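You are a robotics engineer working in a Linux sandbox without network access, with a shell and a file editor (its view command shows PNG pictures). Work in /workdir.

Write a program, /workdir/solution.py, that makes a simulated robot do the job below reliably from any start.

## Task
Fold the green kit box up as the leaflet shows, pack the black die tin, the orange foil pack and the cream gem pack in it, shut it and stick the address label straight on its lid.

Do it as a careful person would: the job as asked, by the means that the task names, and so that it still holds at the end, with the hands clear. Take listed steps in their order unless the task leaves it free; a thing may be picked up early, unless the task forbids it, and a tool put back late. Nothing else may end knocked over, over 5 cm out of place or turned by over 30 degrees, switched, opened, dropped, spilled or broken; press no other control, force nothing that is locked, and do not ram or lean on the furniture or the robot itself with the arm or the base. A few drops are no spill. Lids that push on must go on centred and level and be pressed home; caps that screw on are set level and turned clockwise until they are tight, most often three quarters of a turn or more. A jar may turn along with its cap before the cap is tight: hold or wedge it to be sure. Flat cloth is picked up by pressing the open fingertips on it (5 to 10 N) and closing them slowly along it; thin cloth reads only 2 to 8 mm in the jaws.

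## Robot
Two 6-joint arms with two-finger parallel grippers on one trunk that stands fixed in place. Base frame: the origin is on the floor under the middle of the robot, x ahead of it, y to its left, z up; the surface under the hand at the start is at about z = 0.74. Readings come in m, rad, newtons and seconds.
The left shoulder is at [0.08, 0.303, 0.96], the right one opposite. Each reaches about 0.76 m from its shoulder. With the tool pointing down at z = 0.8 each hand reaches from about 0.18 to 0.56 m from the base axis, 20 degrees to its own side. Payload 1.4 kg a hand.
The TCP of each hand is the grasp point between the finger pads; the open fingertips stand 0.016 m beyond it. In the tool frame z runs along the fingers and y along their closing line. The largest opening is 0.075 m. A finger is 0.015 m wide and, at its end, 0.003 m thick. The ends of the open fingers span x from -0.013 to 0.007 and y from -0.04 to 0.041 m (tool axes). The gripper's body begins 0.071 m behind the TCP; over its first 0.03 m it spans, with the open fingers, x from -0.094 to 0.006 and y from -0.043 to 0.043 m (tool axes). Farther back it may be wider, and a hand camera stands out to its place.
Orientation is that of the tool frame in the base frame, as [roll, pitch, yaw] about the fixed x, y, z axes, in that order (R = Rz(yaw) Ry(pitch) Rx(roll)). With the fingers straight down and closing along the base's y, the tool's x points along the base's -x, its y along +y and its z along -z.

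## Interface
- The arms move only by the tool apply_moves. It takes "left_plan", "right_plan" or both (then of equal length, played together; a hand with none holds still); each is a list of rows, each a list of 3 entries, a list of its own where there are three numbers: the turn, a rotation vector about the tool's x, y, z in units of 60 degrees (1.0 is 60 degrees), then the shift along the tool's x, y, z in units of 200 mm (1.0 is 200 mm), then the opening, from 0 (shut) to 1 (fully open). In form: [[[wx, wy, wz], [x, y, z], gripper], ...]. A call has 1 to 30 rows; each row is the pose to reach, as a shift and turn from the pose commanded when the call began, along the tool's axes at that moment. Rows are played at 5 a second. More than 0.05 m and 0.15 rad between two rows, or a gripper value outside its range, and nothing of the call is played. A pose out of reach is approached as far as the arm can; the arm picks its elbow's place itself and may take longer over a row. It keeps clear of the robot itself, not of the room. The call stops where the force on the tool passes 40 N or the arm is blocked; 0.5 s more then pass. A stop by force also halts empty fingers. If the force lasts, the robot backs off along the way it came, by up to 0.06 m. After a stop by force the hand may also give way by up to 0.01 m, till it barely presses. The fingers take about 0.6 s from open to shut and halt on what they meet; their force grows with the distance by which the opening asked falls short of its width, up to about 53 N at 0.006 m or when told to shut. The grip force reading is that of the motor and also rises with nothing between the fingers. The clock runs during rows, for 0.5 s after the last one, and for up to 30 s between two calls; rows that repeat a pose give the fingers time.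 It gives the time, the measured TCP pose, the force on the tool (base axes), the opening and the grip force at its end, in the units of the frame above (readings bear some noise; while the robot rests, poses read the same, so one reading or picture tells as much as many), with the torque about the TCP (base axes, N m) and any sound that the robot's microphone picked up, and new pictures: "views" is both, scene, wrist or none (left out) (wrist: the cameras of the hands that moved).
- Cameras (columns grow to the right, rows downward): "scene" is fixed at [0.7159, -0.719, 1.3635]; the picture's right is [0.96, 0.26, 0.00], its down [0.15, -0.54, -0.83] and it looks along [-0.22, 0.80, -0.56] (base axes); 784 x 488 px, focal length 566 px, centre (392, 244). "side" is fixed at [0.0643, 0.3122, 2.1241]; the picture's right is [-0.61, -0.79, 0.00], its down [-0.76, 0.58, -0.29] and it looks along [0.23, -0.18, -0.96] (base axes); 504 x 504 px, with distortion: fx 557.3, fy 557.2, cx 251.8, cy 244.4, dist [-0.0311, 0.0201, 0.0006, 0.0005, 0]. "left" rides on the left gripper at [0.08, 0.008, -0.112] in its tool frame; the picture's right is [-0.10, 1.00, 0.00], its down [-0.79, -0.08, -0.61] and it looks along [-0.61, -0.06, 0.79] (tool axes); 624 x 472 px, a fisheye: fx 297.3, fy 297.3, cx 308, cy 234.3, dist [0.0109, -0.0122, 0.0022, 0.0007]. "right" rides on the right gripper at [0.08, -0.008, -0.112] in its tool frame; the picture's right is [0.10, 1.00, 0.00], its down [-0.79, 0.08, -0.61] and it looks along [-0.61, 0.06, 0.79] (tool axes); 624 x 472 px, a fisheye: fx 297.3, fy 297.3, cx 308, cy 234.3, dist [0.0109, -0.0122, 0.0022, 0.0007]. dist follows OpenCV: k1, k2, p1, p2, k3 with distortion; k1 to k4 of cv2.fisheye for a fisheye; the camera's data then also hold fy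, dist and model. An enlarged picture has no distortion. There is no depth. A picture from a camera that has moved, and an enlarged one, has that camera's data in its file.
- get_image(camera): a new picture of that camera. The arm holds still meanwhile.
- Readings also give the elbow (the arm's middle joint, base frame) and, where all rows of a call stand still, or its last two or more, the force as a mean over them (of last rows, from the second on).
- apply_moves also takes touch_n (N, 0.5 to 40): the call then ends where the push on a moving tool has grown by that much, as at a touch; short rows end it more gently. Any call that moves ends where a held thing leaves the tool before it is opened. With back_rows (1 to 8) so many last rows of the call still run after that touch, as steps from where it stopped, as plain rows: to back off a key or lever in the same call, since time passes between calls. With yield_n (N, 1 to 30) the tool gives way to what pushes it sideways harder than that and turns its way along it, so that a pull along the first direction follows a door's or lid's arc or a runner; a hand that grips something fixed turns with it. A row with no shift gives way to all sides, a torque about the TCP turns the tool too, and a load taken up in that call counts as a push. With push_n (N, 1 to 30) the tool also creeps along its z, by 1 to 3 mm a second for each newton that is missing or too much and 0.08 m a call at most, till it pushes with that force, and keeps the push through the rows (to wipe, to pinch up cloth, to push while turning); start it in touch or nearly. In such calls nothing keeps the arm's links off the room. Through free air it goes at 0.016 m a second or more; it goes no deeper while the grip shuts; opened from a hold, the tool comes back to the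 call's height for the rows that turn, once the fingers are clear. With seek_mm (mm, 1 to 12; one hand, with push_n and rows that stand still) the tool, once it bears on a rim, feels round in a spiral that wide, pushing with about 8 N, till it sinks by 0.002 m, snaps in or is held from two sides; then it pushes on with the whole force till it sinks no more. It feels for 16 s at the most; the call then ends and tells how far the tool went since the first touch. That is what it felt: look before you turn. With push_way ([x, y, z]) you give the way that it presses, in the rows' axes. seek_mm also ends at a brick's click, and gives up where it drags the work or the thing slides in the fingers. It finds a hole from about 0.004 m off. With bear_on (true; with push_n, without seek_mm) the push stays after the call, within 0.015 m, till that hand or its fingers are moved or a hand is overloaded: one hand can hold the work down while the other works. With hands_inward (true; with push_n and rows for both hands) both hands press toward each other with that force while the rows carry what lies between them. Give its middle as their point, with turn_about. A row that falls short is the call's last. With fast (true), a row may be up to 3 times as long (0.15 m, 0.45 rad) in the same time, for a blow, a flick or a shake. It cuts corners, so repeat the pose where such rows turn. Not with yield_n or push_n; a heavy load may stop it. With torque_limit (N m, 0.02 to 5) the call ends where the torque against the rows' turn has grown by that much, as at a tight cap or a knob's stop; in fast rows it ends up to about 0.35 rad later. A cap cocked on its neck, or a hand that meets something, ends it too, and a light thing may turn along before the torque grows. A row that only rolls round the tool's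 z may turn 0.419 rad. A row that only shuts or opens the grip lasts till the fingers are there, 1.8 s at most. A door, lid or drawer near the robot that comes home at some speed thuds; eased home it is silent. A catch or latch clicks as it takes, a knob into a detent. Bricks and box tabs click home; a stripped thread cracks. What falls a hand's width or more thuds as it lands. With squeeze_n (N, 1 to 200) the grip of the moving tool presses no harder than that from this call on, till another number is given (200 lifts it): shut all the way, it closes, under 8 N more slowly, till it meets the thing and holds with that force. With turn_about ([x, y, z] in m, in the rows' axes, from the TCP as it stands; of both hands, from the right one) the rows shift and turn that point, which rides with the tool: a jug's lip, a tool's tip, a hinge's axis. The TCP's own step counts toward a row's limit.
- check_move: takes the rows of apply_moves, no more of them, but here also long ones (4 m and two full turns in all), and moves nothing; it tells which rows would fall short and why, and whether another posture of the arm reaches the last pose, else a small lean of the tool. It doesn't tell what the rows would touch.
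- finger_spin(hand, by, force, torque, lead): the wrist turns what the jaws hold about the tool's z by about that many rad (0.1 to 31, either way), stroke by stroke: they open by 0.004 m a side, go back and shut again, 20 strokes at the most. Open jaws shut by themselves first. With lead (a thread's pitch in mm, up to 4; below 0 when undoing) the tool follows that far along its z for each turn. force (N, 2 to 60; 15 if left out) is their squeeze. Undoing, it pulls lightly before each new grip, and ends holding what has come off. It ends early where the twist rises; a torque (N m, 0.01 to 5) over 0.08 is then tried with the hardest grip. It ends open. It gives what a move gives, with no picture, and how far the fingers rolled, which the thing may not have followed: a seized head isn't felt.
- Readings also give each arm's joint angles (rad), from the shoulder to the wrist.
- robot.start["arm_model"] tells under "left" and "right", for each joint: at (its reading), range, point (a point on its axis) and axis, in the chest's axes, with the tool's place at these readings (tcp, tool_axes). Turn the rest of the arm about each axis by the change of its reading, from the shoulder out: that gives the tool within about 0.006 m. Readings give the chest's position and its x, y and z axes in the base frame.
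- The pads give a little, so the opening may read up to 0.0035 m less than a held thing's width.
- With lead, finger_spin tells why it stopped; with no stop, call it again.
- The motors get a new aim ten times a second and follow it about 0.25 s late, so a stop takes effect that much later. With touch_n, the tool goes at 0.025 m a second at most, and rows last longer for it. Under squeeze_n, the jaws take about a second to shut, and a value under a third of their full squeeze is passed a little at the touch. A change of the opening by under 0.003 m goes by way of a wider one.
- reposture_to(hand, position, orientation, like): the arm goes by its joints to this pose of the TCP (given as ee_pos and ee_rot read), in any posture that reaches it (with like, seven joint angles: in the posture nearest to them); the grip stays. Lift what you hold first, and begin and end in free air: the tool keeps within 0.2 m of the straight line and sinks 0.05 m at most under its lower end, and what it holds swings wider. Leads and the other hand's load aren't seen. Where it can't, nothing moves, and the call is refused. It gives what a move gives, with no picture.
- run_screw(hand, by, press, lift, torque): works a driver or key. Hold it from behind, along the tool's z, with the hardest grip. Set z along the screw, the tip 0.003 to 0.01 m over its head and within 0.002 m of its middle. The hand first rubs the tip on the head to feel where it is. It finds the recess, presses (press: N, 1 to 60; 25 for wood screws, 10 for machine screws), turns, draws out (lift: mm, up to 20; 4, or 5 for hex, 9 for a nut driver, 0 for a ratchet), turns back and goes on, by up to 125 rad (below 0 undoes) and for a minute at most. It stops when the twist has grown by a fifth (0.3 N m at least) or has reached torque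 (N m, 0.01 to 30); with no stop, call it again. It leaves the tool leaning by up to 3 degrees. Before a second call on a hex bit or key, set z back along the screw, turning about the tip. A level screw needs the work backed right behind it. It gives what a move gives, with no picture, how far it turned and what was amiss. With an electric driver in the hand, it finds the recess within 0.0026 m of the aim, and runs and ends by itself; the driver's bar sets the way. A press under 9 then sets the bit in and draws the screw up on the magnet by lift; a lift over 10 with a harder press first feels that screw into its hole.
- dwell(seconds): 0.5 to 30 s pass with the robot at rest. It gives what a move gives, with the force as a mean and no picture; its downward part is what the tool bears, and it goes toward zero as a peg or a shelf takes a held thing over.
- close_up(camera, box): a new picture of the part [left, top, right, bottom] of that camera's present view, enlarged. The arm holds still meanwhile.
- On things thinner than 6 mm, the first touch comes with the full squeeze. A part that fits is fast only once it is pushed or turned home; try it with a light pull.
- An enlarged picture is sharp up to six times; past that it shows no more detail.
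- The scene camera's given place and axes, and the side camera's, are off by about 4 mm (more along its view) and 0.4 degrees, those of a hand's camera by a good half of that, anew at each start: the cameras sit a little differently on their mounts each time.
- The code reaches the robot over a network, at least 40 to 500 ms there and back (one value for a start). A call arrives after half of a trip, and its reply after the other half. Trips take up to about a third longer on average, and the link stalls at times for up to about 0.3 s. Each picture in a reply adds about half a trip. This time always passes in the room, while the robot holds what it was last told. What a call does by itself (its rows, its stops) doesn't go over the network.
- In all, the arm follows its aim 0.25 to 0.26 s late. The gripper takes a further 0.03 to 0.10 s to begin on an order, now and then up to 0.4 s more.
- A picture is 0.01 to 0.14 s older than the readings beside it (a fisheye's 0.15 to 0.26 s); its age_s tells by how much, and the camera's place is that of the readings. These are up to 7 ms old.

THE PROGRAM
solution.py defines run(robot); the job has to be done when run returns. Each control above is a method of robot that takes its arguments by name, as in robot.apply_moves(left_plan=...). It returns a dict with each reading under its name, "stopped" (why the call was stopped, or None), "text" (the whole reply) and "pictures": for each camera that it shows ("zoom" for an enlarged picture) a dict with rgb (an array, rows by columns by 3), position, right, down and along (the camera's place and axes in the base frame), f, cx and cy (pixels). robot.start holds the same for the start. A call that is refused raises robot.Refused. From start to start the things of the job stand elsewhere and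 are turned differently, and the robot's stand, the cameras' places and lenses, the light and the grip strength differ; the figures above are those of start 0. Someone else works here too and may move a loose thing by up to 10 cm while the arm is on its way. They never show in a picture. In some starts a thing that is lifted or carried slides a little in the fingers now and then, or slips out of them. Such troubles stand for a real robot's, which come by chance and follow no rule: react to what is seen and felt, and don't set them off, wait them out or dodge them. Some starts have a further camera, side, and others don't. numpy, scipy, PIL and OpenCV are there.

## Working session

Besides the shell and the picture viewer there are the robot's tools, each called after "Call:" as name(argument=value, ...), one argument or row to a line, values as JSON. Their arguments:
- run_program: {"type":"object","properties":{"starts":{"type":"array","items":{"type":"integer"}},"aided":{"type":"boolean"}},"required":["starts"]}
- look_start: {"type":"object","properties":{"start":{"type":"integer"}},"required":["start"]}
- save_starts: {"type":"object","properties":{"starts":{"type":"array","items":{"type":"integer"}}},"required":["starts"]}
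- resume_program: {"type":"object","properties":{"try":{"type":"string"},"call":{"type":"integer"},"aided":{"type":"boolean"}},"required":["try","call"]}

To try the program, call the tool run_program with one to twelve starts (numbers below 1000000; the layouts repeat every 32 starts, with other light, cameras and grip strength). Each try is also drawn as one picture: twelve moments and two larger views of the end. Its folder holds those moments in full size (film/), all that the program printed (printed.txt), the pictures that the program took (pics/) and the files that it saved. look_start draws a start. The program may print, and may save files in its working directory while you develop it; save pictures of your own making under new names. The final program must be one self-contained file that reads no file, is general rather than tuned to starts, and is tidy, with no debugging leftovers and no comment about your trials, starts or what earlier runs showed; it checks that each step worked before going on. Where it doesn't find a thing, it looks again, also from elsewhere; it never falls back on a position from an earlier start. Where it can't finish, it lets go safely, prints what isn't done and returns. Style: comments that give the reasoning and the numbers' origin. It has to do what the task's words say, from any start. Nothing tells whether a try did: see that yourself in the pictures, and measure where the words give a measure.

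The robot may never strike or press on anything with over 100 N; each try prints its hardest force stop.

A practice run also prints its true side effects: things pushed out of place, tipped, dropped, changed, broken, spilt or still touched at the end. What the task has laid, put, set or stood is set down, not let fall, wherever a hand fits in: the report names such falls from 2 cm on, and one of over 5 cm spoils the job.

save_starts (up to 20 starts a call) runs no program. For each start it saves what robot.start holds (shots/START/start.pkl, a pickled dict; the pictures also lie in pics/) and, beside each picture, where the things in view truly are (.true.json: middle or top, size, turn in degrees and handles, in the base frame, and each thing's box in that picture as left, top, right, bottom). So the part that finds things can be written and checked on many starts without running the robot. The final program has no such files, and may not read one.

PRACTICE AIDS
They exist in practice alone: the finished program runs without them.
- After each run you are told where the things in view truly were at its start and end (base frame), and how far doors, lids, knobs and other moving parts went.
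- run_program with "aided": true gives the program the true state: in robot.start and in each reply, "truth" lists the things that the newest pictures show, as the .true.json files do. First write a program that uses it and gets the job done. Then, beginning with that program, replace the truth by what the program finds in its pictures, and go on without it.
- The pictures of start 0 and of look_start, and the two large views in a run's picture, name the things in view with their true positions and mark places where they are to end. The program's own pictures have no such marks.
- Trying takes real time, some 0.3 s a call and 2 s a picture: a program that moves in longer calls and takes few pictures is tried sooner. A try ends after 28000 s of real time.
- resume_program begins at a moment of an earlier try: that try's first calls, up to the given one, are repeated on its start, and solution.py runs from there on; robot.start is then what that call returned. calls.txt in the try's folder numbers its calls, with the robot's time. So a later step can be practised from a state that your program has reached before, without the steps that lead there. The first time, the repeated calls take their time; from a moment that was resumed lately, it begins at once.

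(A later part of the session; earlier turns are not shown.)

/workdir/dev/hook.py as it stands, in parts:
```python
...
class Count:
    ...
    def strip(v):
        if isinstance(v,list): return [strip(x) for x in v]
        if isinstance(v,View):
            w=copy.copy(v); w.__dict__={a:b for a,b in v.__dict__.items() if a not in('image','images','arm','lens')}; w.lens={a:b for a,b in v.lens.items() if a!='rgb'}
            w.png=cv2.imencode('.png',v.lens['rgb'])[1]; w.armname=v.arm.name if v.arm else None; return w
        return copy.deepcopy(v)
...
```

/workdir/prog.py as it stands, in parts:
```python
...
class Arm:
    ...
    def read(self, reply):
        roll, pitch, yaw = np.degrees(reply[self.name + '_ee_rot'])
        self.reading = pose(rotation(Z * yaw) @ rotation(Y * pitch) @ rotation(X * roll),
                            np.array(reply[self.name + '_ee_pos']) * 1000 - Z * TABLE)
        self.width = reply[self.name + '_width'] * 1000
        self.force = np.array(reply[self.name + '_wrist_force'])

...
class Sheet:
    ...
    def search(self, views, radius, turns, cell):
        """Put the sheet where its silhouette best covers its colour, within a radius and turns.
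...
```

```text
truly, parts that move: green kit box tuck flap turns from 90 (shut) to 0 (open) degrees: -0 at the start, -0 to -0 on the way, 0 at the end; green kit box right front ear turns from 90 (shut) to 0 (open) degrees: -0 at the start, -0 to 0.6 on the way, 0.5 at the end; green kit box right inner wall turns from 90 (shut) to 0 (open) degrees: 0 at the start, -0.1 to 51.6 on the way, 21.9 at the end; green kit box right wall top turns from 90 (shut) to 0 (open) degrees: 0 at the start, -1.5 to 0.8 on the way, -0.7 at the end; green kit box right outer wall turns from 90 (shut) to 0 (open) degrees: 0 at the start, -0.1 to 0.2 on the way, 0.1 at the end; green kit box lid turns from 90 (shut) to 0 (open) degrees: 0 at the start, 0 to 0.1 on the way, 0 at the end; green kit box left lid wing turns from 90 (shut) to 0 (open) degrees: 0 at the start, 0 to 0.4 on the way, 0.4 at the end; green kit box right lid wing turns from 90 (shut) to 0 (open) degrees: 0 at the start, 0 to 0.9 on the way, 0.9 at the end

start 112: the program ran to its end; ended at 220 s after 129 calls; force stops 0; side effects: none; picture: runs/101_start112/film.png
truly, at the start (base frame, m): green kit box middle [0.45, 0.116, 0.741], turned 163.0 degrees; black die tin middle [0.313, 0.606, 0.757], turned 56.0 degrees; green kit box inside top [0.448, 0.112, 0.743], turned 163.0 degrees; orange foil pack middle [0.388, 0.548, 0.758], turned 53.0 degrees; cream gem pack middle [0.46, 0.493, 0.757], turned 49.0 degrees; address label middle [0.34, -0.242, 0.815], turned -125.0 degrees; green kit box right lid wing middle [0.287, -0.035, 0.741], turned to 0.0 degrees (shut 90.0, open 0.0); green kit box right back ear middle [0.305, 0.06, 0.741], turned to 0.0 degrees (shut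 90.0, open 0.0); green kit box lid middle [0.395, -0.067, 0.741], turned to 0.0 degrees (shut 90.0, open 0.0); green kit box back wall middle [0.422, 0.024, 0.741], turned to -0.0 degrees (shut 90.0, open 0.0); green kit box right outer wall middle [0.322, 0.154, 0.741], turned to 0.0 degrees (shut 90.0, open 0.0); green kit box right wall top middle [0.286, 0.165, 0.741], turned to 0.0 degrees (shut 90.0, open 0.0); green kit box tuck flap middle [0.369, -0.153, 0.741], turned to -0.0 degrees (shut 90.0, open 0.0); green kit box right inner wall middle [0.25, 0.175, 0.741], turned to 0.0 degrees (shut 90.0, open 0.0); green kit box left lid wing middle [0.503, -0.099, 0.741], turned to 0.0 degrees (shut 90.0, open 0.0); kit goods board middle [0.388, 0.548, 0.744], turned 53.0 degrees
truly, at the end (base frame, m): green kit box middle [0.406, 0.13, 0.742], turned -94.0 degrees; black die tin middle [0.313, 0.606, 0.757], turned 56.0 degrees; green kit box inside top [0.41, 0.129, 0.743], turned -94.0 degrees; orange foil pack middle [0.388, 0.548, 0.758], turned 53.0 degrees; cream gem pack middle [0.46, 0.493, 0.757], turned 49.0 degrees; address label middle [0.34, -0.242, 0.815], turned -125.0 degrees; green kit box right inner wall middle [0.39, -0.077, 0.749], turned to 13.7 degrees (shut 90.0, open 0.0); green kit box left inner wall middle [0.422, 0.336, 0.75], turned to 14.2 degrees (shut 90.0, open 0.0); green kit box right wall top middle [0.393, -0.041, 0.742], turned to -1.2 degrees (shut 90.0, open 0.0); green kit box left wall top middle [0.419, 0.3, 0.742], turned to -0.8 degrees (shut 90.0, open 0.0); green kit box right outer wall middle [0.396, -0.003, 0.742], turned to 0.1 degrees (shut 90.0, open 0.0); green kit box left front ear middle [0.321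, 0.259, 0.742], turned to 0.4 degrees (shut 90.0, open 0.0); green kit box left outer wall middle [0.416, 0.262, 0.742], turned to 0.2 degrees (shut 90.0, open 0.0); green kit box right front ear middle [0.302, 0.015, 0.742], turned to 0.6 degrees (shut 90.0, open 0.0); green kit box right back ear middle [0.491, 0.001, 0.748], turned to 14.4 degrees (shut 90.0, open 0.0); label feeder middle [0.371, -0.263, 0.777], turned -125.0 degrees
truly, parts that move: green kit box right lid wing turns from 90 (shut) to 0 (open) degrees: 0 at the start, 0 to 0.9 on the way, 0.9 at the end; green kit box right back ear turns from 90 (shut) to 0 (open) degrees: 0 at the start, 0 to 38.1 on the way, 14.4 at the end; green kit box lid turns from 90 (shut) to 0 (open) degrees: 0 at the start, 0 to 0.1 on the way, 0 at the end; green kit box back wall turns from 90 (shut) to 0 (open) degrees: -0 at the start, -0 to 0.1 on the way, -0 at the end; green kit box right outer wall turns from 90 (shut) to 0 (open) degrees: 0 at the start, -0.1 to 0.2 on the way, 0.1 at the end; green kit box right wall top turns from 90 (shut) to 0 (open) degrees: 0 at the start, -1.3 to 0.7 on the way, -1.2 at the end; green kit box tuck flap turns from 90 (shut) to 0 (open) degrees: -0 at the start, -0 to -0 on the way, -0 at the end; green kit box right inner wall turns from 90 (shut) to 0 (open) degrees: 0 at the start, 0 to 41 on the way, 13.7 at the end

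start 1: the program ran to its end; ended at 209 s after 154 calls; force stops 0; side effects: none; picture: runs/101_start1/film.png
truly, at the start (base frame, m): green kit box middle [0.524, 0.028, 0.741], turned 134.0 degrees; black die tin middle [0.514, 0.44, 0.757], turned -100.0 degrees; green kit box inside top [0.521, 0.025, 0.743], turned 134.0 degrees; orange foil pack middle [0.422, 0.463, 0.758], turned -104.0 degrees; cream gem pack middle [0.335, 0.485, 0.757], turned -108.0 degrees; address label middle [0.41, -0.299, 0.815], turned -96.0 degrees; label feeder middle [0.448, -0.304, 0.777], turned -96.0 degrees; green kit box tuck flap middle [0.321, -0.166, 0.741], turned to -0.0 degrees (shut 90.0, open 0.0); kit goods board middle [0.422, 0.463, 0.744], turned -104.0 degrees; green kit box left lid wing middle [0.464, -0.185, 0.741], turned to 0.0 degrees (shut 90.0, open 0.0); green kit box lid middle [0.386, -0.104, 0.741], turned to 0.0 degrees (shut 90.0, open 0.0); green kit box left back ear middle [0.54, -0.126, 0.741], turned to 0.0 degrees (shut 90.0, open 0.0); green kit box right lid wing middle [0.308, -0.022, 0.741], turned to 0.0 degrees (shut 90.0, open 0.0); green kit box back wall middle [0.454, -0.038, 0.741], turned to -0.0 degrees (shut 90.0, open 0.0); green kit box right inner wall middle [0.38, 0.178, 0.741], turned to 0.0 degrees (shut 90.0, open 0.0)
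truly, at the end (base frame, m): green kit box middle [0.387, 0.109, 0.742], turned -92.0 degrees; black die tin middle [0.514, 0.44, 0.757], turned -100.0 degrees; green kit box inside top [0.391, 0.109, 0.743], turned -92.0 degrees; orange foil pack middle [0.422, 0.463, 0.758], turned -104.0 degrees; cream gem pack middle [0.335, 0.485, 0.757], turned -108.0 degrees; address label middle [0.41, -0.299, 0.815], turned -96.0 degrees; green kit box left inner wall middle [0.394, 0.316, 0.75], turned to 14.3 degrees (shut 90.0, open 0.0); green kit box right inner wall middle [0.381, -0.098, 0.749], turned to 14.4 degrees (shut 90.0, open 0.0); green kit box left wall top middle [0.393, 0.28, 0.742], turned to -0.7 degrees (shut 90.0, open 0.0); green kit box right wall top middle [0.382, -0.061, 0.742], turned to -1.0 degrees (shut 90.0, open 0.0); green kit box left outer wall middle [0.391, 0.242, 0.742], turned to 0.2 degrees (shut 90.0, open 0.0); green kit box right outer wall middle [0.383, -0.024, 0.742], turned to 0.1 degrees (shut 90.0, open 0.0); green kit box left front ear middle [0.296, 0.235, 0.742], turned to 0.8 degrees (shut 90.0, open 0.0); green kit box right front ear middle [0.289, -0.01, 0.742], turned to 0.6 degrees (shut 90.0, open 0.0); green kit box left back ear middle [0.486, 0.229, 0.746], turned to 8.9 degrees (shut 90.0, open 0.0); green kit box right back ear middle [0.478, -0.016, 0.745], turned to 7.7 degrees (shut 90.0, open 0.0)
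truly, parts that move: green kit box tuck flap turns from 90 (shut) to 0 (open) degrees: -0 at the start, -0 to -0 on the way, 0 at the end; green kit box left lid wing turns from 90 (shut) to 0 (open) degrees: 0 at the start, 0 to 0.4 on the way, 0.4 at the end; green kit box lid turns from 90 (shut) to 0 (open) degrees: 0 at the start, 0 to 0.1 on the way, 0.1 at the end; green kit box left back ear turns from 90 (shut) to 0 (open) degrees: 0 at the start, 0 to 34.9 on the way, 8.9 at the end; green kit box right lid wing turns from 90 (shut) to 0 (open) degrees: 0 at the start, 0 to 0.6 on the way, 0.6 at the end; green kit box back wall turns from 90 (shut) to 0 (open) degrees: -0 at the start, -0 to 0.1 on the way, -0 at the end; green kit box right inner wall turns from 90 (shut) to 0 (open) degrees: 0 at the start, 0 to 40.4 on the way, 14.4 at the end; green kit box right wall top turns from 90 (shut) to 0 (open) degrees: 0 at the start, -1.1 to 1 on the way, -1 at the end

start 33: the program ran to its end; ended at 208 s after 151 calls; force stops 0; side effects: none; picture: runs/101_start33/film.png
truly, at the start (base frame, m): green kit box middle [0.524, 0.028, 0.741], turned 134.0 degrees; black die tin middle [0.514, 0.44, 0.757], turned -100.0 degrees; green kit box inside top [0.521, 0.025, 0.743], turned 134.0 degrees; orange foil pack middle [0.422, 0.463, 0.758], turned -104.0 degrees; cream gem pack middle [0.335, 0.485, 0.757], turned -108.0 degrees; address label middle [0.41, -0.299, 0.815], turned -96.0 degrees; label feeder middle [0.448, -0.304, 0.777], turned -96.0 degrees; green kit box tuck flap middle [0.321, -0.166, 0.741], turned to -0.0 degrees (shut 90.0, open 0.0); kit goods board middle [0.422, 0.463, 0.744], turned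 -104.0 degrees; green kit box left lid wing middle [0.464, -0.185, 0.741], turned to 0.0 degrees (shut 90.0, open 0.0); green kit box lid middle [0.386, -0.104, 0.741], turned to 0.0 degrees (shut 90.0, open 0.0); green kit box left back ear middle [0.54, -0.126, 0.741], turned to 0.0 degrees (shut 90.0, open 0.0); green kit box right lid wing middle [0.308, -0.022, 0.741], turned to 0.0 degrees (shut 90.0, open 0.0); green kit box back wall middle [0.454, -0.038, 0.741], turned to -0.0 degrees (shut 90.0, open 0.0); green kit box right inner wall middle [0.38, 0.178, 0.741], turned to 0.0 degrees (shut 90.0, open 0.0)
truly, at the end (base frame, m): green kit box middle [0.387, 0.106, 0.742], turned -93.0 degrees; black die tin middle [0.514, 0.44, 0.757], turned -100.0 degrees; green kit box inside top [0.391, 0.106, 0.743], turned -93.0 degrees; orange foil pack middle [0.422, 0.463, 0.758], turned -104.0 degrees; cream gem pack middle [0.335, 0.485, 0.757], turned -108.0 degrees; address label middle [0.41, -0.299, 0.815], turned -96.0 degrees; green kit box right inner wall middle [0.378, -0.1, 0.754], turned to 22.4 degrees (shut 90.0, open 0.0); green kit box left inner wall middle [0.396, 0.313, 0.75], turned to 14.8 degrees (shut 90.0, open 0.0); green kit box left wall top middle [0.394, 0.277, 0.742], turned to -1.3 degrees (shut 90.0, open 0.0); green kit box right wall top middle [0.379, -0.065, 0.742], turned to -0.9 degrees (shut 90.0, open 0.0); green kit box left outer wall middle [0.393, 0.239, 0.742], turned to 0.2 degrees (shut 90.0, open 0.0); green kit box right outer wall middle [0.381, -0.027, 0.742], turned to 0.1 degrees (shut 90.0, open 0.0); green kit box left front ear middle [0.298, 0.233, 0.742], turned to 0.7 degrees (shut 90.0, open 0.0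); green kit box right front ear middle [0.287, -0.012, 0.742], turned to 0.4 degrees (shut 90.0, open 0.0); green kit box right back ear middle [0.476, -0.02, 0.746], turned to 8.6 degrees (shut 90.0, open 0.0); green kit box left back ear middle [0.487, 0.224, 0.746], turned to 8.5 degrees (shut 90.0, open 0.0)
truly, parts that move: green kit box tuck flap turns from 90 (shut) to 0 (open) degrees: -0 at the start, -0.2 to -0 on the way, -0.1 at the end; green kit box left lid wing turns from 90 (shut) to 0 (open) degrees: 0 at the start, 0 to 0.4 on the way, 0.4 at the end; green kit box lid turns from 90 (shut) to 0 (open) degrees: 0 at the start, 0 to 0.2 on the way, 0 at the end; green kit box left back ear turns from 90 (shut) to 0 (open) degrees: 0 at the start, 0 to 35.2 on the way, 8.5 at the end; green kit box right lid wing turns from 90 (shut) to 0 (open) degrees: 0 at the start, 0 to 0.4 on the way, 0.4 at the end; green kit box back wall turns from 90 (shut) to 0 (open) degrees: -0 at the start, -0.1 to 0.1 on the way, -0 at the end; green kit box right inner wall turns from 90 (shut) to 0 (open) degrees: 0 at the start, 0 to 52.3 on the way, 22.4 at the end; green kit box right wall top turns from 90 (shut) to 0 (open) degrees: 0 at the start, -1.2 to 0.8 on the way, -0.9 at the end

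start 65: the program ran to its end; ended at 232 s after 147 calls; force stops 0; side effects: none; picture: runs/101_start65/film.png
truly, at the start (base frame, m): green kit box middle [0.524, 0.028, 0.741], turned 134.0 degrees; black die tin middle [0.514, 0.44, 0.757], turned -100.0 degrees; green kit box inside top [0.521, 0.025, 0.743], turned 134.0 degrees; orange foil pack middle [0.422, 0.463, 0.758], turned -104.0 degrees; cream gem pack middle [0.335, 0.485, 0.757], turned -108.0 degrees; address label middle [0.411, -0.299, 0.815], turned -96.0 degrees; label feeder middle [0.448, -0.303, 0.777], turned -96.0 degrees; green kit box right inner wall middle [0.38, 0.179, 0.741], turned to 0.0 degrees (shut 90.0, open 0.0); kit goods board middle [0.422, 0.463, 0.744], turned -104.0 degrees; green kit box right wall top middle [0.406, 0.152, 0.741], turned to 0.0 degrees (shut 90.0, open 0.0); green kit box tuck flap middle [0.321, -0.166, 0.741], turned to -0.0 degrees (shut 90.0, open 0.0); green kit box right outer wall middle [0.432, 0.124, 0.741], turned to 0.0 degrees (shut 90.0, open 0.0); green kit box right front ear middle [0.508, 0.182, 0.741], turned to -0.0 degrees (shut 90.0, open 0.0); green kit box left lid wing middle [0.464, -0.185, 0.741], turned to 0.0 degrees (shut 90.0, open 0.0); green kit box right back ear middle [0.371, 0.051, 0.741], turned to 0.0 degrees (shut 90.0, open 0.0); green kit box lid middle [0.386, -0.103, 0.741], turned to 0.0 degrees (shut 90.0, open 0.0)
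truly, at the end (base frame, m): green kit box middle [0.382, 0.112, 0.742], turned -91.0 degrees; black die tin middle [0.514, 0.44, 0.757], turned -100.0 degrees; green kit box inside top [0.386, 0.112, 0.743], turned -91.0 degrees; orange foil pack middle [0.422, 0.463, 0.758], turned -104.0 degrees; cream gem pack middle [0.335, 0.485, 0.757], turned -108.0 degrees; address label middle [0.411, -0.299, 0.815], turned -96.0 degrees; green kit box left inner wall middle [0.386, 0.32, 0.75], turned to 14.4 degrees (shut 90.0, open 0.0); green kit box right inner wall middle [0.378, -0.095, 0.749], turned to 13.1 degrees (shut 90.0, open 0.0); green kit box left wall top middle [0.385, 0.283, 0.742], turned to -1.0 degrees (shut 90.0, open 0.0); green kit box right wall top middle [0.379, -0.058, 0.742], turned to -1.3 degrees (shut 90.0, open 0.0); green kit box left outer wall middle [0.385, 0.245, 0.742], turned to 0.2 degrees (shut 90.0, open 0.0); green kit box right outer wall middle [0.379, -0.021, 0.742], turned to 0.1 degrees (shut 90.0, open 0.0); green kit box left front ear middle [0.29, 0.237, 0.742], turned to 0.4 degrees (shut 90.0, open 0.0); green kit box right front ear middle [0.285, -0.008, 0.742], turned to 0.6 degrees (shut 90.0, open 0.0); green kit box left back ear middle [0.479, 0.233, 0.746], turned to 9.4 degrees (shut 90.0, open 0.0); green kit box right back ear middle [0.474, -0.012, 0.746], turned to 9.2 degrees (shut 90.0, open 0.0)
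truly, parts that move: green kit box right inner wall turns from 90 (shut) to 0 (open) degrees: 0 at the start, 0 to 41 on the way, 13.1 at the end; green kit box right wall top turns from 90 (shut) to 0 (open) degrees: 0 at the start, -1.3 to 0.6 on the way, -1.3 at the end; green kit box tuck flap turns from 90 (shut) to 0 (open) degrees: -0 at the start, -0 to -0 on the way, 0 at the end; green kit box right outer wall turns from 90 (shut) to 0 (open) degrees: 0 at the start, -0.1 to 0.2 on the way, 0.1 at the end; green kit box right front ear turns from 90 (shut) to 0 (open) degrees: -0 at the start, -0 to 0.7 on the way, 0.6 at the end; green kit box left lid wing turns from 90 (shut) to 0 (open) degrees: 0 at the start, 0 to 0.6 on the way, 0.6 at the end; green kit box right back ear turns from 90 (shut) to 0 (open) degrees: 0 at the start, 0 to 29.5 on the way, 9.2 at the end; green kit box lid turns from 90 (shut) to 0 (open) degrees: 0 at the start, 0 to 0.1 on the way, 0.1 at the end

start 97: the program ran to its end; ended at 244 s after 168 calls; force stops 0; side effects: none; picture: runs/101_start97/film.png
truly, at the start (base frame, m): green kit box middle [0.524, 0.028, 0.741], turned 134.0 degrees; black die tin middle [0.514, 0.44, 0.757], turned -100.0 degrees; green kit box inside top [0.521, 0.025, 0.743], turned 134.0 degrees; orange foil pack middle [0.422, 0.463, 0.758], turned -104.0 degrees; cream gem pack middle [0.335, 0.485, 0.757], turned -108.0 degrees; address label middle [0.411, -0.299, 0.815], turned -96.0 degrees; label feeder middle [0.448, -0.303, 0.777], turned -96.0 degrees; green kit box right inner wall middle [0.38, 0.179, 0.741], turned to 0.0 degrees (shut 90.0, open 0.0); green kit box right wall top middle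 [0.406, 0.152, 0.741], turned to 0.0 degrees (shut 90.0, open 0.0); kit goods board middle [0.422, 0.463, 0.744], turned -104.0 degrees; green kit box right outer wall middle [0.432, 0.124, 0.741], turned to 0.0 degrees (shut 90.0, open 0.0); green kit box right front ear middle [0.508, 0.182, 0.741], turned to -0.0 degrees (shut 90.0, open 0.0); green kit box tuck flap middle [0.321, -0.166, 0.741], turned to -0.0 degrees (shut 90.0, open 0.0); green kit box right back ear middle [0.371, 0.051, 0.741], turned to 0.0 degrees (shut 90.0, open 0.0); green kit box left lid wing middle [0.464, -0.185, 0.741], turned to 0.0 degrees (shut 90.0, open 0.0); green kit box lid middle [0.386, -0.103, 0.741], turned to 0.0 degrees (shut 90.0, open 0.0)
truly, at the end (base frame, m): green kit box middle [0.389, 0.095, 0.742], turned -92.0 degrees; black die tin middle [0.514, 0.44, 0.757], turned -100.0 degrees; green kit box inside top [0.393, 0.094, 0.743], turned -92.0 degrees; orange foil pack middle [0.422, 0.463, 0.758], turned -104.0 degrees; cream gem pack middle [0.335, 0.485, 0.757], turned -108.0 degrees; address label middle [0.411, -0.299, 0.815], turned -96.0 degrees; green kit box right inner wall middle [0.382, -0.112, 0.751], turned to 17.7 degrees (shut 90.0, open 0.0); green kit box left inner wall middle [0.396, 0.301, 0.75], turned to 15.5 degrees (shut 90.0, open 0.0); green kit box left wall top middle [0.395, 0.265, 0.742], turned to -0.6 degrees (shut 90.0, open 0.0); green kit box right wall top middle [0.383, -0.076, 0.742], turned to -0.8 degrees (shut 90.0, open 0.0); green kit box left outer wall middle [0.393, 0.228, 0.742], turned to 0.1 degrees (shut 90.0, open 0.0); green kit box right outer wall middle [0.385, -0.038, 0.742], turned to 0.1 degrees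 (shut 90.0, open 0.0); green kit box left front ear middle [0.298, 0.22, 0.742], turned to 0.4 degrees (shut 90.0, open 0.0); green kit box right front ear middle [0.29, -0.025, 0.742], turned to 0.5 degrees (shut 90.0, open 0.0); green kit box right back ear middle [0.48, -0.03, 0.747], turned to 10.7 degrees (shut 90.0, open 0.0); green kit box left back ear middle [0.488, 0.214, 0.746], turned to 9.5 degrees (shut 90.0, open 0.0)
truly, parts that move: green kit box right inner wall turns from 90 (shut) to 0 (open) degrees: 0 at the start, 0 to 46 on the way, 17.7 at the end; green kit box right wall top turns from 90 (shut) to 0 (open) degrees: 0 at the start, -3.6 to 0.5 on the way, -0.8 at the end; green kit box right outer wall turns from 90 (shut) to 0 (open) degrees: 0 at the start, -0.3 to 0.1 on the way, 0.1 at the end; green kit box right front ear turns from 90 (shut) to 0 (open) degrees: -0 at the start, -0 to 0.6 on the way, 0.5 at the end; green kit box tuck flap turns from 90 (shut) to 0 (open) degrees: -0 at the start, -0.1 to -0 on the way, -0 at the end; green kit box right back ear turns from 90 (shut) to 0 (open) degrees: 0 at the start, 0 to 36.3 on the way, 10.7 at the end; green kit box left lid wing turns from 90 (shut) to 0 (open) degrees: 0 at the start, 0 to 0.5 on the way, 0.5 at the end; green kit box lid turns from 90 (shut) to 0 (open) degrees: 0 at the start, 0 to 0.1 on the way, 0 at the end

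start 6: the program ran to its end; ended at 239 s after 162 calls; force stops 0; side effects: none; picture: runs/101_start6/film.png
truly, at the start (base frame, m): green kit box middle [0.487, -0.039, 0.741], turned 73.0 degrees; black die tin middle [0.462, 0.328, 0.757], turned -108.0 degrees; green kit box inside top [0.483, -0.038, 0.743], turned 73.0 degrees; orange foil pack middle [0.374, 0.364, 0.758], turned -112.0 degrees; cream gem pack middle [0.291, 0.398, 0.757], turned -116.0 degrees; address label middle [0.337, -0.424, 0.815], turned -112.0 degrees; label feeder middle [0.372, -0.438, 0.777], turned -112.0 degrees; green kit box right lid wing middle [0.338, 0.126, 0.741], turned to 0.0 degrees (shut 90.0, open 0.0); green kit box tuck flap middle [0.218, 0.045, 0.741], turned to -0.0 degrees (shut 90.0, open 0.0); green kit box lid middle [0.305, 0.018, 0.741], turned to 0.0 degrees (shut 90.0, open 0.0); green kit box right back ear middle [0.433, 0.106, 0.741], turned to 0.0 degrees (shut 90.0, open 0.0); kit goods board middle [0.374, 0.364, 0.744], turned -112.0 degrees; green kit box back wall middle [0.395, -0.01, 0.741], turned to -0.0 degrees (shut 90.0, open 0.0); green kit box left inner wall middle [0.425, -0.238, 0.741], turned to 0.0 degrees (shut 90.0, open 0.0); green kit box right outer wall middle [0.526, 0.088, 0.741], turned to 0.0 degrees (shut 90.0, open 0.0); green kit box right wall top middle [0.537, 0.124, 0.741], turned to 0.0 degrees (shut 90.0, open 0.0)
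truly, at the end (base frame, m): green kit box middle [0.388, -0.024, 0.742], turned -90.0 degrees; black die tin middle [0.462, 0.333, 0.757], turned -107.0 degrees; green kit box inside top [0.392, -0.024, 0.743], turned -90.0 degrees; orange foil pack middle [0.374, 0.367, 0.758], turned -111.0 degrees; cream gem pack middle [0.29, 0.4, 0.757], turned -115.0 degrees; address label middle [0.337, -0.424, 0.815], turned -112.0 degrees; green kit box right inner wall middle [0.389, -0.229, 0.754], turned to 21.7 degrees (shut 90.0, open 0.0); green kit box left inner wall middle [0.388, 0.183, 0.75], turned to 13.8 degrees (shut 90.0, open 0.0); green kit box left wall top middle [0.388, 0.147, 0.742], turned to 0.8 degrees (shut 90.0, open 0.0); green kit box right wall top middle [0.389, -0.194, 0.742], turned to -0.8 degrees (shut 90.0, open 0.0); green kit box left outer wall middle [0.388, 0.109, 0.742], turned to 0.0 degrees (shut 90.0, open 0.0); green kit box right outer wall middle [0.389, -0.157, 0.742], turned to 0.1 degrees (shut 90.0, open 0.0); green kit box left front ear middle [0.293, 0.099, 0.742], turned to 0.4 degrees (shut 90.0, open 0.0); green kit box right front ear middle [0.294, -0.146, 0.742], turned to 0.6 degrees (shut 90.0, open 0.0); green kit box left back ear middle [0.483, 0.099, 0.747], turned to 11.0 degrees (shut 90.0, open 0.0); green kit box right back ear middle [0.483, -0.145, 0.747], turned to 10.5 degrees (shut 90.0, open 0.0)
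truly, parts that move: green kit box right lid wing turns from 90 (shut) to 0 (open) degrees: 0 at the start, 0 to 0.4 on the way, 0.4 at the end; green kit box tuck flap turns from 90 (shut) to 0 (open) degrees: -0 at the start, -0 to -0 on the way, 0 at the end; green kit box lid turns from 90 (shut) to 0 (open) degrees: 0 at the start, 0 to 0.1 on the way, 0.1 at the end; green kit box right back ear turns from 90 (shut) to 0 (open) degrees: 0 at the start, 0 to 36.1 on the way, 10.5 at the end; green kit box back wall turns from 90 (shut) to 0 (open) degrees: -0 at the start, -0 to 0.1 on the way, -0 at the end; green kit box left inner wall turns from 90 (shut) to 0 (open) degrees: 0 at the start, 0 to 38.4 on the way, 13.8 at the end; green kit box right outer wall turns from 90 (shut) to 0 (open) degrees: 0 at the start, -0.1 to 0.1 on the way, 0.1 at the end; green kit box right wall top turns from 90 (shut) to 0 (open) degrees: 0 at the start, -1.6 to 0.8 on the way, -0.8 at the end

start 38: the program ran to its end; ended at 225 s after 158 calls; force stops 0; side effects: none; picture: runs/101_start38/film.png
truly, at the start (base frame, m): green kit box middle [0.487, -0.039, 0.741], turned 73.0 degrees; black die tin middle [0.462, 0.328, 0.757], turned -108.0 degrees; green kit box inside top [0.483, -0.038, 0.743], turned 73.0 degrees; orange foil pack middle [0.374, 0.364, 0.758], turned -112.0 degrees; cream gem pack middle [0.291, 0.398, 0.757], turned -116.0 degrees; address label middle [0.337, -0.424, 0.815], turned -112.0 degrees; label feeder middle [0.372, -0.438, 0.777], turned -112.0 degrees; green kit box right lid wing middle [0.338, 0.126, 0.741], turned to 0.0 degrees (shut 90.0, open 0.0); kit goods board middle [0.374, 0.364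, 0.744], turned -112.0 degrees; green kit box right back ear middle [0.433, 0.106, 0.741], turned to 0.0 degrees (shut 90.0, open 0.0); green kit box left inner wall middle [0.425, -0.238, 0.741], turned to 0.0 degrees (shut 90.0, open 0.0); green kit box lid middle [0.305, 0.018, 0.741], turned to 0.0 degrees (shut 90.0, open 0.0); green kit box tuck flap middle [0.218, 0.045, 0.741], turned to -0.0 degrees (shut 90.0, open 0.0); green kit box right inner wall middle [0.548, 0.16, 0.741], turned to 0.0 degrees (shut 90.0, open 0.0); green kit box right wall top middle [0.537, 0.124, 0.741], turned to 0.0 degrees (shut 90.0, open 0.0); green kit box left wall top middle [0.436, -0.202, 0.741], turned to 0.0 degrees (shut 90.0, open 0.0)
truly, at the end (base frame, m): green kit box middle [0.389, -0.01, 0.742], turned -90.0 degrees; black die tin middle [0.464, 0.34, 0.757], turned -106.0 degrees; green kit box inside top [0.393, -0.01, 0.743], turned -90.0 degrees; orange foil pack middle [0.375, 0.373, 0.758], turned -110.0 degrees; cream gem pack middle [0.29, 0.403, 0.757], turned -113.0 degrees; address label middle [0.337, -0.424, 0.815], turned -112.0 degrees; green kit box left inner wall middle [0.389, 0.197, 0.75], turned to 14.9 degrees (shut 90.0, open 0.0); green kit box right inner wall middle [0.389, -0.217, 0.749], turned to 13.7 degrees (shut 90.0, open 0.0); green kit box left wall top middle [0.389, 0.161, 0.742], turned to -0.9 degrees (shut 90.0, open 0.0); green kit box right wall top middle [0.389, -0.181, 0.742], turned to -1.3 degrees (shut 90.0, open 0.0); green kit box left outer wall middle [0.389, 0.123, 0.742], turned to 0.2 degrees (shut 90.0, open 0.0); green kit box right outer wall middle [0.389, -0.143, 0.742], turned to 0.1 degrees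 (shut 90.0, open 0.0); green kit box left front ear middle [0.294, 0.113, 0.742], turned to 0.3 degrees (shut 90.0, open 0.0); green kit box right front ear middle [0.294, -0.132, 0.742], turned to 0.6 degrees (shut 90.0, open 0.0); green kit box left back ear middle [0.483, 0.112, 0.748], turned to 13.0 degrees (shut 90.0, open 0.0); green kit box right back ear middle [0.483, -0.132, 0.747], turned to 12.0 degrees (shut 90.0, open 0.0)
truly, parts that move: green kit box right lid wing turns from 90 (shut) to 0 (open) degrees: 0 at the start, 0 to 0.5 on the way, 0.5 at the end; green kit box right back ear turns from 90 (shut) to 0 (open) degrees: 0 at the start, 0 to 35.9 on the way, 12 at the end; green kit box left inner wall turns from 90 (shut) to 0 (open) degrees: 0 at the start, 0 to 41.3 on the way, 14.9 at the end; green kit box lid turns from 90 (shut) to 0 (open) degrees: 0 at the start, 0 to 0.1 on the way, 0.1 at the end; green kit box tuck flap turns from 90 (shut) to 0 (open) degrees: -0 at the start, -0 to -0 on the way, -0 at the end; green kit box right inner wall turns from 90 (shut) to 0 (open) degrees: 0 at the start, 0 to 39.3 on the way, 13.7 at the end; green kit box right wall top turns from 90 (shut) to 0 (open) degrees: 0 at the start, -1.4 to 0.6 on the way, -1.3 at the end; green kit box left wall top turns from 90 (shut) to 0 (open) degrees: 0 at the start, -0.9 to 0.8 on the way, -0.9 at the end

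start 73: the program ran to its end; ended at 194 s after 148 calls; force stops 0; side effects: none; picture: runs/101_start73/film.png
truly, at the start (base frame, m): green kit box middle [0.337, 0.019, 0.741], turned -55.0 degrees; black die tin middle [0.322, 0.524, 0.757], turned 5.0 degrees; green kit box inside top [0.34, 0.021, 0.743], turned -55.0 degrees; orange foil pack middle [0.325, 0.429, 0.758], turned 2.0 degrees; cream gem pack middle [0.328, 0.339, 0.757], turned -2.0 degrees; address label middle [0.374, -0.312, 0.815], turned -90.0 degrees; green kit box front wall middle [0.258, -0.036, 0.741], turned to 0.0 degrees (shut 90.0, open 0.0); green kit box left front ear middle [0.189, 0.066, 0.741], turned to -0.0 degrees (shut 90.0, open 0.0); green kit box left inner wall middle [0.218, 0.19, 0.741], turned to 0.0 degrees (shut 90.0, open 0.0); green kit box left outer wall middle [0.261, 0.128, 0.741], turned to -0.0 degrees (shut 90.0, open 0.0); kit goods board middle [0.325, 0.429, 0.744], turned 2.0 degrees; green kit box right front ear middle [0.329, -0.136, 0.741], turned to -0.0 degrees (shut 90.0, open 0.0); green kit box left wall top middle [0.24, 0.159, 0.741], turned to 0.0 degrees (shut 90.0, open 0.0); green kit box right outer wall middle [0.413, -0.09, 0.741], turned to 0.0 degrees (shut 90.0, open 0.0); green kit box back wall middle [0.416, 0.074, 0.741], turned to -0.0 degrees (shut 90.0, open 0.0); green kit box left back ear middle [0.345, 0.174, 0.741], turned to 0.0 degrees (shut 90.0, open 0.0)
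truly, at the end (base frame, m): green kit box middle [0.424, 0.051, 0.742], turned -89.0 degrees; black die tin middle [0.323, 0.534, 0.757], turned 9.0 degrees; green kit box inside top [0.428, 0.051, 0.743], turned -89.0 degrees; orange foil pack middle [0.331, 0.439, 0.758], turned 5.0 degrees; cream gem pack middle [0.338, 0.35, 0.757], turned 1.0 degrees; address label middle [0.374, -0.312, 0.815], turned -90.0 degrees; green kit box left inner wall middle [0.421, 0.258, 0.749], turned to 13.8 degrees (shut 90.0, open 0.0); green kit box right inner wall middle [0.428, -0.156, 0.75], turned to 14.5 degrees (shut 90.0, open 0.0); green kit box left wall top middle [0.422, 0.222, 0.742], turned to -1.2 degrees (shut 90.0, open 0.0); green kit box right wall top middle [0.427, -0.12, 0.742], turned to -0.8 degrees (shut 90.0, open 0.0); green kit box left outer wall middle [0.422, 0.184, 0.742], turned to 0.2 degrees (shut 90.0, open 0.0); green kit box right outer wall middle [0.427, -0.082, 0.742], turned to 0.1 degrees (shut 90.0, open 0.0); green kit box right front ear middle [0.332, -0.073, 0.742], turned to 0.3 degrees (shut 90.0, open 0.0); green kit box left front ear middle [0.328, 0.172, 0.742], turned to 0.2 degrees (shut 90.0, open 0.0); label feeder middle [0.412, -0.312, 0.777], turned -90.0 degrees; green kit box left back ear middle [0.517, 0.174, 0.748], turned to 12.6 degrees (shut 90.0, open 0.0)
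truly, parts that move: green kit box front wall turns from 90 (shut) to 0 (open) degrees: 0 at the start, 0 to 0.2 on the way, 0.2 at the end; green kit box left front ear turns from 90 (shut) to 0 (open) degrees: -0 at the start, -0 to 0.2 on the way, 0.2 at the end; green kit box left inner wall turns from 90 (shut) to 0 (open) degrees: 0 at the start, 0 to 39.5 on the way, 13.8 at the end; green kit box left outer wall turns from 90 (shut) to 0 (open) degrees: -0 at the start, -0.1 to 0.2 on the way, 0.2 at the end; green kit box right front ear turns from 90 (shut) to 0 (open) degrees: -0 at the start, -0 to 0.4 on the way, 0.3 at the end; green kit box left wall top turns from 90 (shut) to 0 (open) degrees: 0 at the start, -1.3 to 0.7 on the way, -1.2 at the end; green kit box right outer wall turns from 90 (shut) to 0 (open) degrees: 0 at the start, -0.1 to 0.1 on the way, 0.1 at the end; green kit box back wall turns from 90 (shut) to 0 (open) degrees: -0 at the start, -0 to -0 on the way, 0 at the end

start 105: the program ran to its end; ended at 168 s after 119 calls; force stops 0; side effects: none; picture: runs/101_start105/film.png
truly, at the start (base frame, m): green kit box middle [0.337, 0.019, 0.741], turned -55.0 degrees; black die tin middle [0.322, 0.524, 0.757], turned 5.0 degrees; green kit box inside top [0.34, 0.021, 0.743], turned -55.0 degrees; orange foil pack middle [0.325, 0.429, 0.758], turned 2.0 degrees; cream gem pack middle [0.328, 0.339, 0.757], turned -2.0 degrees; address label middle [0.374, -0.312, 0.815], turned -90.0 degrees; green kit box front wall middle [0.258, -0.036, 0.741], turned to 0.0 degrees (shut 90.0, open 0.0); kit goods board middle [0.325, 0.429, 0.744], turned 2.0 degrees; green kit box left front ear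 middle [0.189, 0.066, 0.741], turned to -0.0 degrees (shut 90.0, open 0.0); green kit box right front ear middle [0.329, -0.136, 0.741], turned to -0.0 degrees (shut 90.0, open 0.0); green kit box left outer wall middle [0.261, 0.128, 0.741], turned to -0.0 degrees (shut 90.0, open 0.0); green kit box left lid wing middle [0.43, 0.22, 0.741], turned to 0.0 degrees (shut 90.0, open 0.0); green kit box right outer wall middle [0.413, -0.09, 0.741], turned to 0.0 degrees (shut 90.0, open 0.0); green kit box back wall middle [0.416, 0.074, 0.741], turned to -0.0 degrees (shut 90.0, open 0.0); green kit box left wall top middle [0.24, 0.159, 0.741], turned to 0.0 degrees (shut 90.0, open 0.0); green kit box left back ear middle [0.345, 0.174, 0.741], turned to 0.0 degrees (shut 90.0, open 0.0)
truly, at the end (base frame, m): green kit box middle [0.421, 0.074, 0.741], turned -103.0 degrees; black die tin middle [0.329, 0.56, 0.757], turned 12.0 degrees; green kit box inside top [0.425, 0.073, 0.743], turned -103.0 degrees; orange foil pack middle [0.342, 0.467, 0.758], turned 9.0 degrees; cream gem pack middle [0.355, 0.378, 0.757], turned 5.0 degrees; address label middle [0.374, -0.312, 0.815], turned -90.0 degrees; green kit box right inner wall middle [0.375, -0.128, 0.75], turned to 14.5 degrees (shut 90.0, open 0.0); green kit box right wall top middle [0.383, -0.093, 0.742], turned to -1.0 degrees (shut 90.0, open 0.0); green kit box left inner wall middle [0.468, 0.276, 0.75], turned to 15.1 degrees (shut 90.0, open 0.0); green kit box left front ear middle [0.357, 0.214, 0.742], turned to 0.2 degrees (shut 90.0, open 0.0); green kit box left wall top middle [0.46, 0.24, 0.742], turned to -0.7 degrees (shut 90.0, open 0.0); green kit box right outer wall middle [0.392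, -0.056, 0.742], turned to 0.1 degrees (shut 90.0, open 0.0); green kit box left outer wall middle [0.451, 0.203, 0.742], turned to 0.1 degrees (shut 90.0, open 0.0); green kit box right back ear middle [0.486, -0.067, 0.746], turned to 9.2 degrees (shut 90.0, open 0.0); green kit box right front ear middle [0.302, -0.025, 0.742], turned to 0.1 degrees (shut 90.0, open 0.0); label feeder middle [0.412, -0.312, 0.777], turned -90.0 degrees
truly, parts that move: green kit box front wall turns from 90 (shut) to 0 (open) degrees: 0 at the start, 0 to 0.2 on the way, 0.1 at the end; green kit box left front ear turns from 90 (shut) to 0 (open) degrees: -0 at the start, -0 to 0.2 on the way, 0.2 at the end; green kit box right front ear turns from 90 (shut) to 0 (open) degrees: -0 at the start, -0 to 0.1 on the way, 0.1 at the end; green kit box left outer wall turns from 90 (shut) to 0 (open) degrees: -0 at the start, -0.1 to 0.1 on the way, 0.1 at the end; green kit box left lid wing turns from 90 (shut) to 0 (open) degrees: 0 at the start, 0 to 0.2 on the way, 0.2 at the end; green kit box right outer wall turns from 90 (shut) to 0 (open) degrees: 0 at the start, -0.1 to 0.1 on the way, 0.1 at the end; green kit box back wall turns from 90 (shut) to 0 (open) degrees: -0 at the start, -0 to 0.1 on the way, 0 at the end; green kit box left wall top turns from 90 (shut) to 0 (open) degrees: 0 at the start, -0.7 to 0.9 on the way, -0.7 at the end
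```

```bash
cd /workdir; for s in 16 48 80 112 1 33 65 97 6 38 73 105; do echo "## $s $(grep '^target' runs/101_start$s/log.txt | cut -c1-24 | tr '\n' ' ') drags $(grep -c '^drag' runs/101_start$s/log.txt)"; python - runs/101_start$s/log.txt <<'E'
import sys,re
L=open(sys.argv[1]).read().splitlines(); o=[]
P=[l for l in L if 'prise' in l and l.startswith('  .')]
ks=[i for i,l in enumerate(L) if l.startswith('  .') and 'prise' in l]
for k in range(0,len(ks)-4,5):
    a=re.search(r'prise (\w) \((\S+?),.*? e\((.*?)\) r(\d+) F\((.*?)\) w(\S+)',L[ks[k+3]]); w0=L[ks[k+2]].split('w')[-1]
    look=L[ks[k+4]+1]; res=re.search(a[1]+r'(inner|backear) (\S+)',look); pd=[l.strip() for l in L[ks[k]:ks[k+3]] if 'pitch' in l]
    print('  ',a[1],a[2],pd,'w0',w0,'e',a[3],'r',a[4],'w',a[6],res and res[0])
for l in L:
    if 'STOP' in l or 'FAILED' in l: print(l)
E
done; grep -A1 '^drag' runs/101_start105/log.txt | grep -v '^--' | cut -c1-90;  grep -A1 '^drag' runs/101_start73/log.txt | grep -v '^--'| cut -c1-90
```

```text
## 16 target (395,120,-90) edg target (395,120,-90) edg  drags 6
   R 176 ['pitch 16 dip 0'] w0 65.0 e -2.2,-2.9,-3.8 r 1 w 63.4 Rinner 14/15
   R 98 [] w0 54.0 e 1.4,-3.3,-6.6 r 9 w 53.3 Rbackear 6/7
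   R 99 [] w0 53.5 e 0.8,-4.4,-6 r 10 w 52.8 Rbackear 8/9
   L -177 ['pitch 0 dip 0'] w0 63.8 e 2.8,1.1,-1.9 r 1 w 63.6 Linner 14/15
   L -102 [] w0 50.6 e 1.6,-4.5,-1.2 r 1 w 50.4 Lbackear 7/7
   L -101 [] w0 50.9 e 0.4,-3.3,-1.1 r 1 w 50.6 Lbackear 9/9
## 48 target (395,120,-90) edg target (395,120,-90) edg  drags 5
   R 180 ['pitch 12 dip 0'] w0 60.7 e -4.5,-3.5,-1.3 r 2 w 59.9 Rinner 9/11
   R 179 ['pitch 12 dip 1.2'] w0 61.8 e -0.8,-1,-2.3 r 0 w 61.8 Rinner 16/18
   R 96 [] w0 56.2 e -0.6,-4.1,-5.5 r 6 w 54.0 Rbackear 9/10
   L -173 ['pitch 0 dip 0'] w0 68.4 e 0.7,0,-3.1 r 1 w 62.5 Linner 15/15
   L -97 [] w0 55.9 e 0.8,-5.1,-3.3 r 1 w 54.4 Lbackear 12/?
## 80 target (395,120,-90) edg target (395,120,-90) edg  drags 4
   R 179 ['pitch 12 dip 0'] w0 62.3 e -4.5,-1,-2.2 r 1 w 61.7 Rinner 9/11
   R 176 ['pitch 12 dip 0'] w0 65.0 e -2.4,-1.6,-3.4 r 1 w 62.9 Rinner 21/22
   R 96 [] w0 56.2 e -0.2,-4.1,-4.8 r 7 w 54.3 Rbackear 9/10
   L -175 ['pitch 0 dip 0'] w0 66.1 e 0.8,1.3,-3.2 r 1 w 61.6 Linner 0/1
   L -177 ['pitch 0 dip 0'] w0 64.2 e 2.8,0.8,-1.8 r 1 w 63.5 Linner 15/16
   L -99 [] w0 53.4 e 0,-4.6,-2.3 r 1 w 53.2 Lbackear 9/?
## 112 target (395,120,-90) edg target (395,120,-90) edg  drags 4
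   R 173 ['pitch 12 dip 0'] w0 68.0 e -1.2,-3,-4.8 r 1 w 62.5 Rinner 12/14
   R 96 [] w0 56.2 e 2,-3.6,-5.7 r 8 w 53.3 Rbackear 8/8
   R 96 [] w0 56.3 e 2.6,-4.5,-6.5 r 9 w 53.6 Rbackear 14/14
   L -175 ['pitch 0 dip 0'] w0 66.1 e 1.7,-0.6,-2 r 1 w 63.5 Linner 14/14
   L -100 [] w0 52.6 e 1.8,-4.7,-2 r 1 w 52.6 Lbackear 9/?
## 1 target (390,120,-90) edg target (390,120,-90) edg  drags 9
   R 176 ['pitch 16 dip 0'] w0 65.2 e -2,-4.2,-4.3 r 2 w 63.7 Rinner 14/14
   R 95 [] w0 56.9 e -0.4,-5.3,-4.7 r 8 w 53.3 Rbackear 9/8
   L -173 ['pitch 0 dip 0'] w0 68.4 e 0.7,1.4,-3.1 r 1 w 63.4 Linner 15/14
   L -100 [] w0 52.2 e 0.5,-4.8,-2.2 r 1 w 52.2 Lbackear 9/9
## 33 target (390,120,-90) edg target (390,120,-90) edg  drags 7
   R 177 ['pitch 16 dip 0'] w0 64.2 e -1.8,-4.2,-3.5 r 1 w 62.8 Rinner 11/12
   R 177 ['pitch 16 dip 0'] w0 64.2 e -2.2,-4.1,-4 r 2 w 62.2 Rinner 22/22
   R 96 [] w0 56.8 e -0.6,-4.3,-3.4 r 8 w 54.2 Rbackear 9/8
   L -179 ['pitch 0 dip 0'] w0 62.0 e 1.8,-0.3,-0.5 r 0 w 61.8 Linner 13/15
   L -102 [] w0 50.8 e 0.4,-2.3,-0.8 r 1 w 50.8 Lbackear 9/8
## 65 target (385,120,-90) edg target (385,120,-90) edg  drags 8
   R 176 ['pitch 16 dip 0'] w0 64.9 e -0.1,-2.2,-2.4 r 1 w 62.4 Rinner 12/13
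   R 97 [] w0 55.6 e 0.5,-6.1,-2.3 r 8 w 54.1 Rbackear 10/9
   L -175 ['pitch 0 dip 0'] w0 66.0 e 1.5,-0.4,-2.2 r 1 w 63.7 Linner 14/14
   L -100 [] w0 52.6 e -0.1,-5.9,-1.6 r 1 w 51.2 Lbackear 10/9
## 97 target (390,120,-90) edg target (390,120,-90) edg  drags 8
   R 181 ['pitch 16 dip 0'] w0 60.7 e -3.6,-3.9,-1.9 r 1 w 60.5 Rinner 11/12
   R 180 ['pitch 12 dip 1.2'] w0 61.3 e -1,-0.7,-2 r 1 w 60.7 Rinner 17/18
   R 100 [] w0 52.5 e -1.8,-2.6,-2.6 r 6 w 51.0 Rbackear 7/7
   R 97 [] w0 55.0 e -1.9,-2.4,-3.2 r 7 w 52.7 Rbackear 11/11
   L -173 ['pitch 0 dip 0'] w0 68.5 e -0.8,0.8,-2.3 r 0 w 62.8 Linner 15/16
   L -97 [] w0 55.4 e -2.2,-4.3,-2.6 r 1 w 53.1 Lbackear 10/10
## 6 target (390,-10,-90) edg target (390,-10,-90) edg  drags 7
   R 174 ['pitch 0 dip 0'] w0 67.5 e -2.8,2,-5.6 r 1 w 58.1 Rinner 1/2
   R 181 ['pitch 0 dip 1.2'] w0 60.5 e -1.1,-0.8,-0.8 r 0 w 60.5 Rinner 10/12
   R 177 ['pitch 0 dip 0.6'] w0 64.0 e -2.7,-0.6,-3 r 1 w 62.3 Rinner 21/22
   R 96 [] w0 56.3 e 1.1,-3.9,-3 r 1 w 52.5 Rbackear 11/10
   L -171 ['pitch 0 dip 0'] w0 70.3 e 1.9,0.4,-2.8 r 1 w 67.9 Linner 14/14
   L -92 [] w0 60.5 e -2.4,-2.5,-4.1 r 1 w 53.6 Lbackear 11/11
## 38 target (390,-10,-90) edg target (390,-10,-90) edg  drags 8
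   R 171 ['pitch 0 dip 0'] w0 69.7 e -2.1,3.2,-6.4 r 1 w 58.1 Rinner -0/0
   R 180 ['pitch 0 dip 1.2'] w0 61.4 e -1.1,1.7,-1.8 r 0 w 60.9 Rinner 12/14
   R 97 [] w0 55.9 e 0.2,-6.4,-3.6 r 1 w 54.2 Rbackear 13/12
   L -175 ['pitch 0 dip 0'] w0 66.0 e 1.4,0.5,-1.7 r 0 w 63.4 Linner 14/15
   L -94 [] w0 58.0 e -0.9,-2.7,-2.5 r 1 w 54.2 Lbackear 13/13
## 73 target (420,60,-90) edge target (420,60,-90) edge  drags 5
   R 176 ['pitch 8 dip 0'] w0 65.5 e -1.6,-1.9,-3.5 r 1 w 63.8 Rinner 14/14
   R 95 [] w0 57.4 e 1.2,-5.1,-4.3 r 3 w 52.6 Rbackear 11/?
   L -181 ['pitch 0 dip 0'] w0 60.6 e -1.6,0.5,-2.3 r 0 w 58.3 Linner -0/1
   L -181 ['pitch 0 dip 1.2'] w0 60.6 e -2.3,-0.5,-2.6 r 1 w 57.6 Linner -0/0
   L -178 ['pitch 0 dip 0.6'] w0 63.4 e 2.8,0.6,-1.6 r 1 w 63.4 Linner 13/14
   L -95 [] w0 56.9 e 0.9,-3.5,-4 r 1 w 54.0 Lbackear 13/13
## 105 target (420,50,-90) edge target (415,85,-102) edg  drags 4
   R 175 ['pitch 12 dip 0'] w0 66.5 e -0.8,-2.2,-3.2 r 1 w 63.5 Rinner 13/14
   R 95 [] w0 57.0 e 0.7,-4.8,-3.5 r 7 w 54.0 Rbackear 9/9
   L -172 ['pitch 0 dip 0'] w0 69.0 e 1,1.6,-3.7 r 1 w 63.0 Linner 14/15
   L -97 [] w0 55.5 e 2.3,-4.5,-4.2 r 1 w 54.2 Lbackear 12/?
drag -60 (11,12)
 look 56 0.97 432 (332,51,-91) err (0.6,-4.3,-2.7) 
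drag -21 (88,36)
 look 63 0.96 466 (377,74,-95) err (1.0,-5.1,-4.1) 
drag -14 (71,22)
 look 70 0.97 484 (425,87,-99) err (1.2,-5.5,-3.9) 
drag -6 (-19,-3.9)
 look 77 0.97 489 (418,85,-101) err (1.1,-5.0,-3.9) 
drag 0 (71,25)
 look 56 0.97 467 (389,47,-54) err (1.7,-9.8,1.0) 
drag -60 (20,6.3)
 look 63 0.96 479 (385,55,-83) err (1.4,-9.3,-3.4) 
drag -15 (67,9.7)
 look 70 0.95 456 (422,61,-85) err (1.3,-9.8,-3.7) 
drag -11 (-3.1,-1.1)
 look 77 0.95 459 (421,60,-86) err (1.4,-9.1,-4.1) 
drag -13 (-3.9,0.3)
 look 84 0.95 459 (420,58,-88) err (0.9,-9.3,-3.7) 
```

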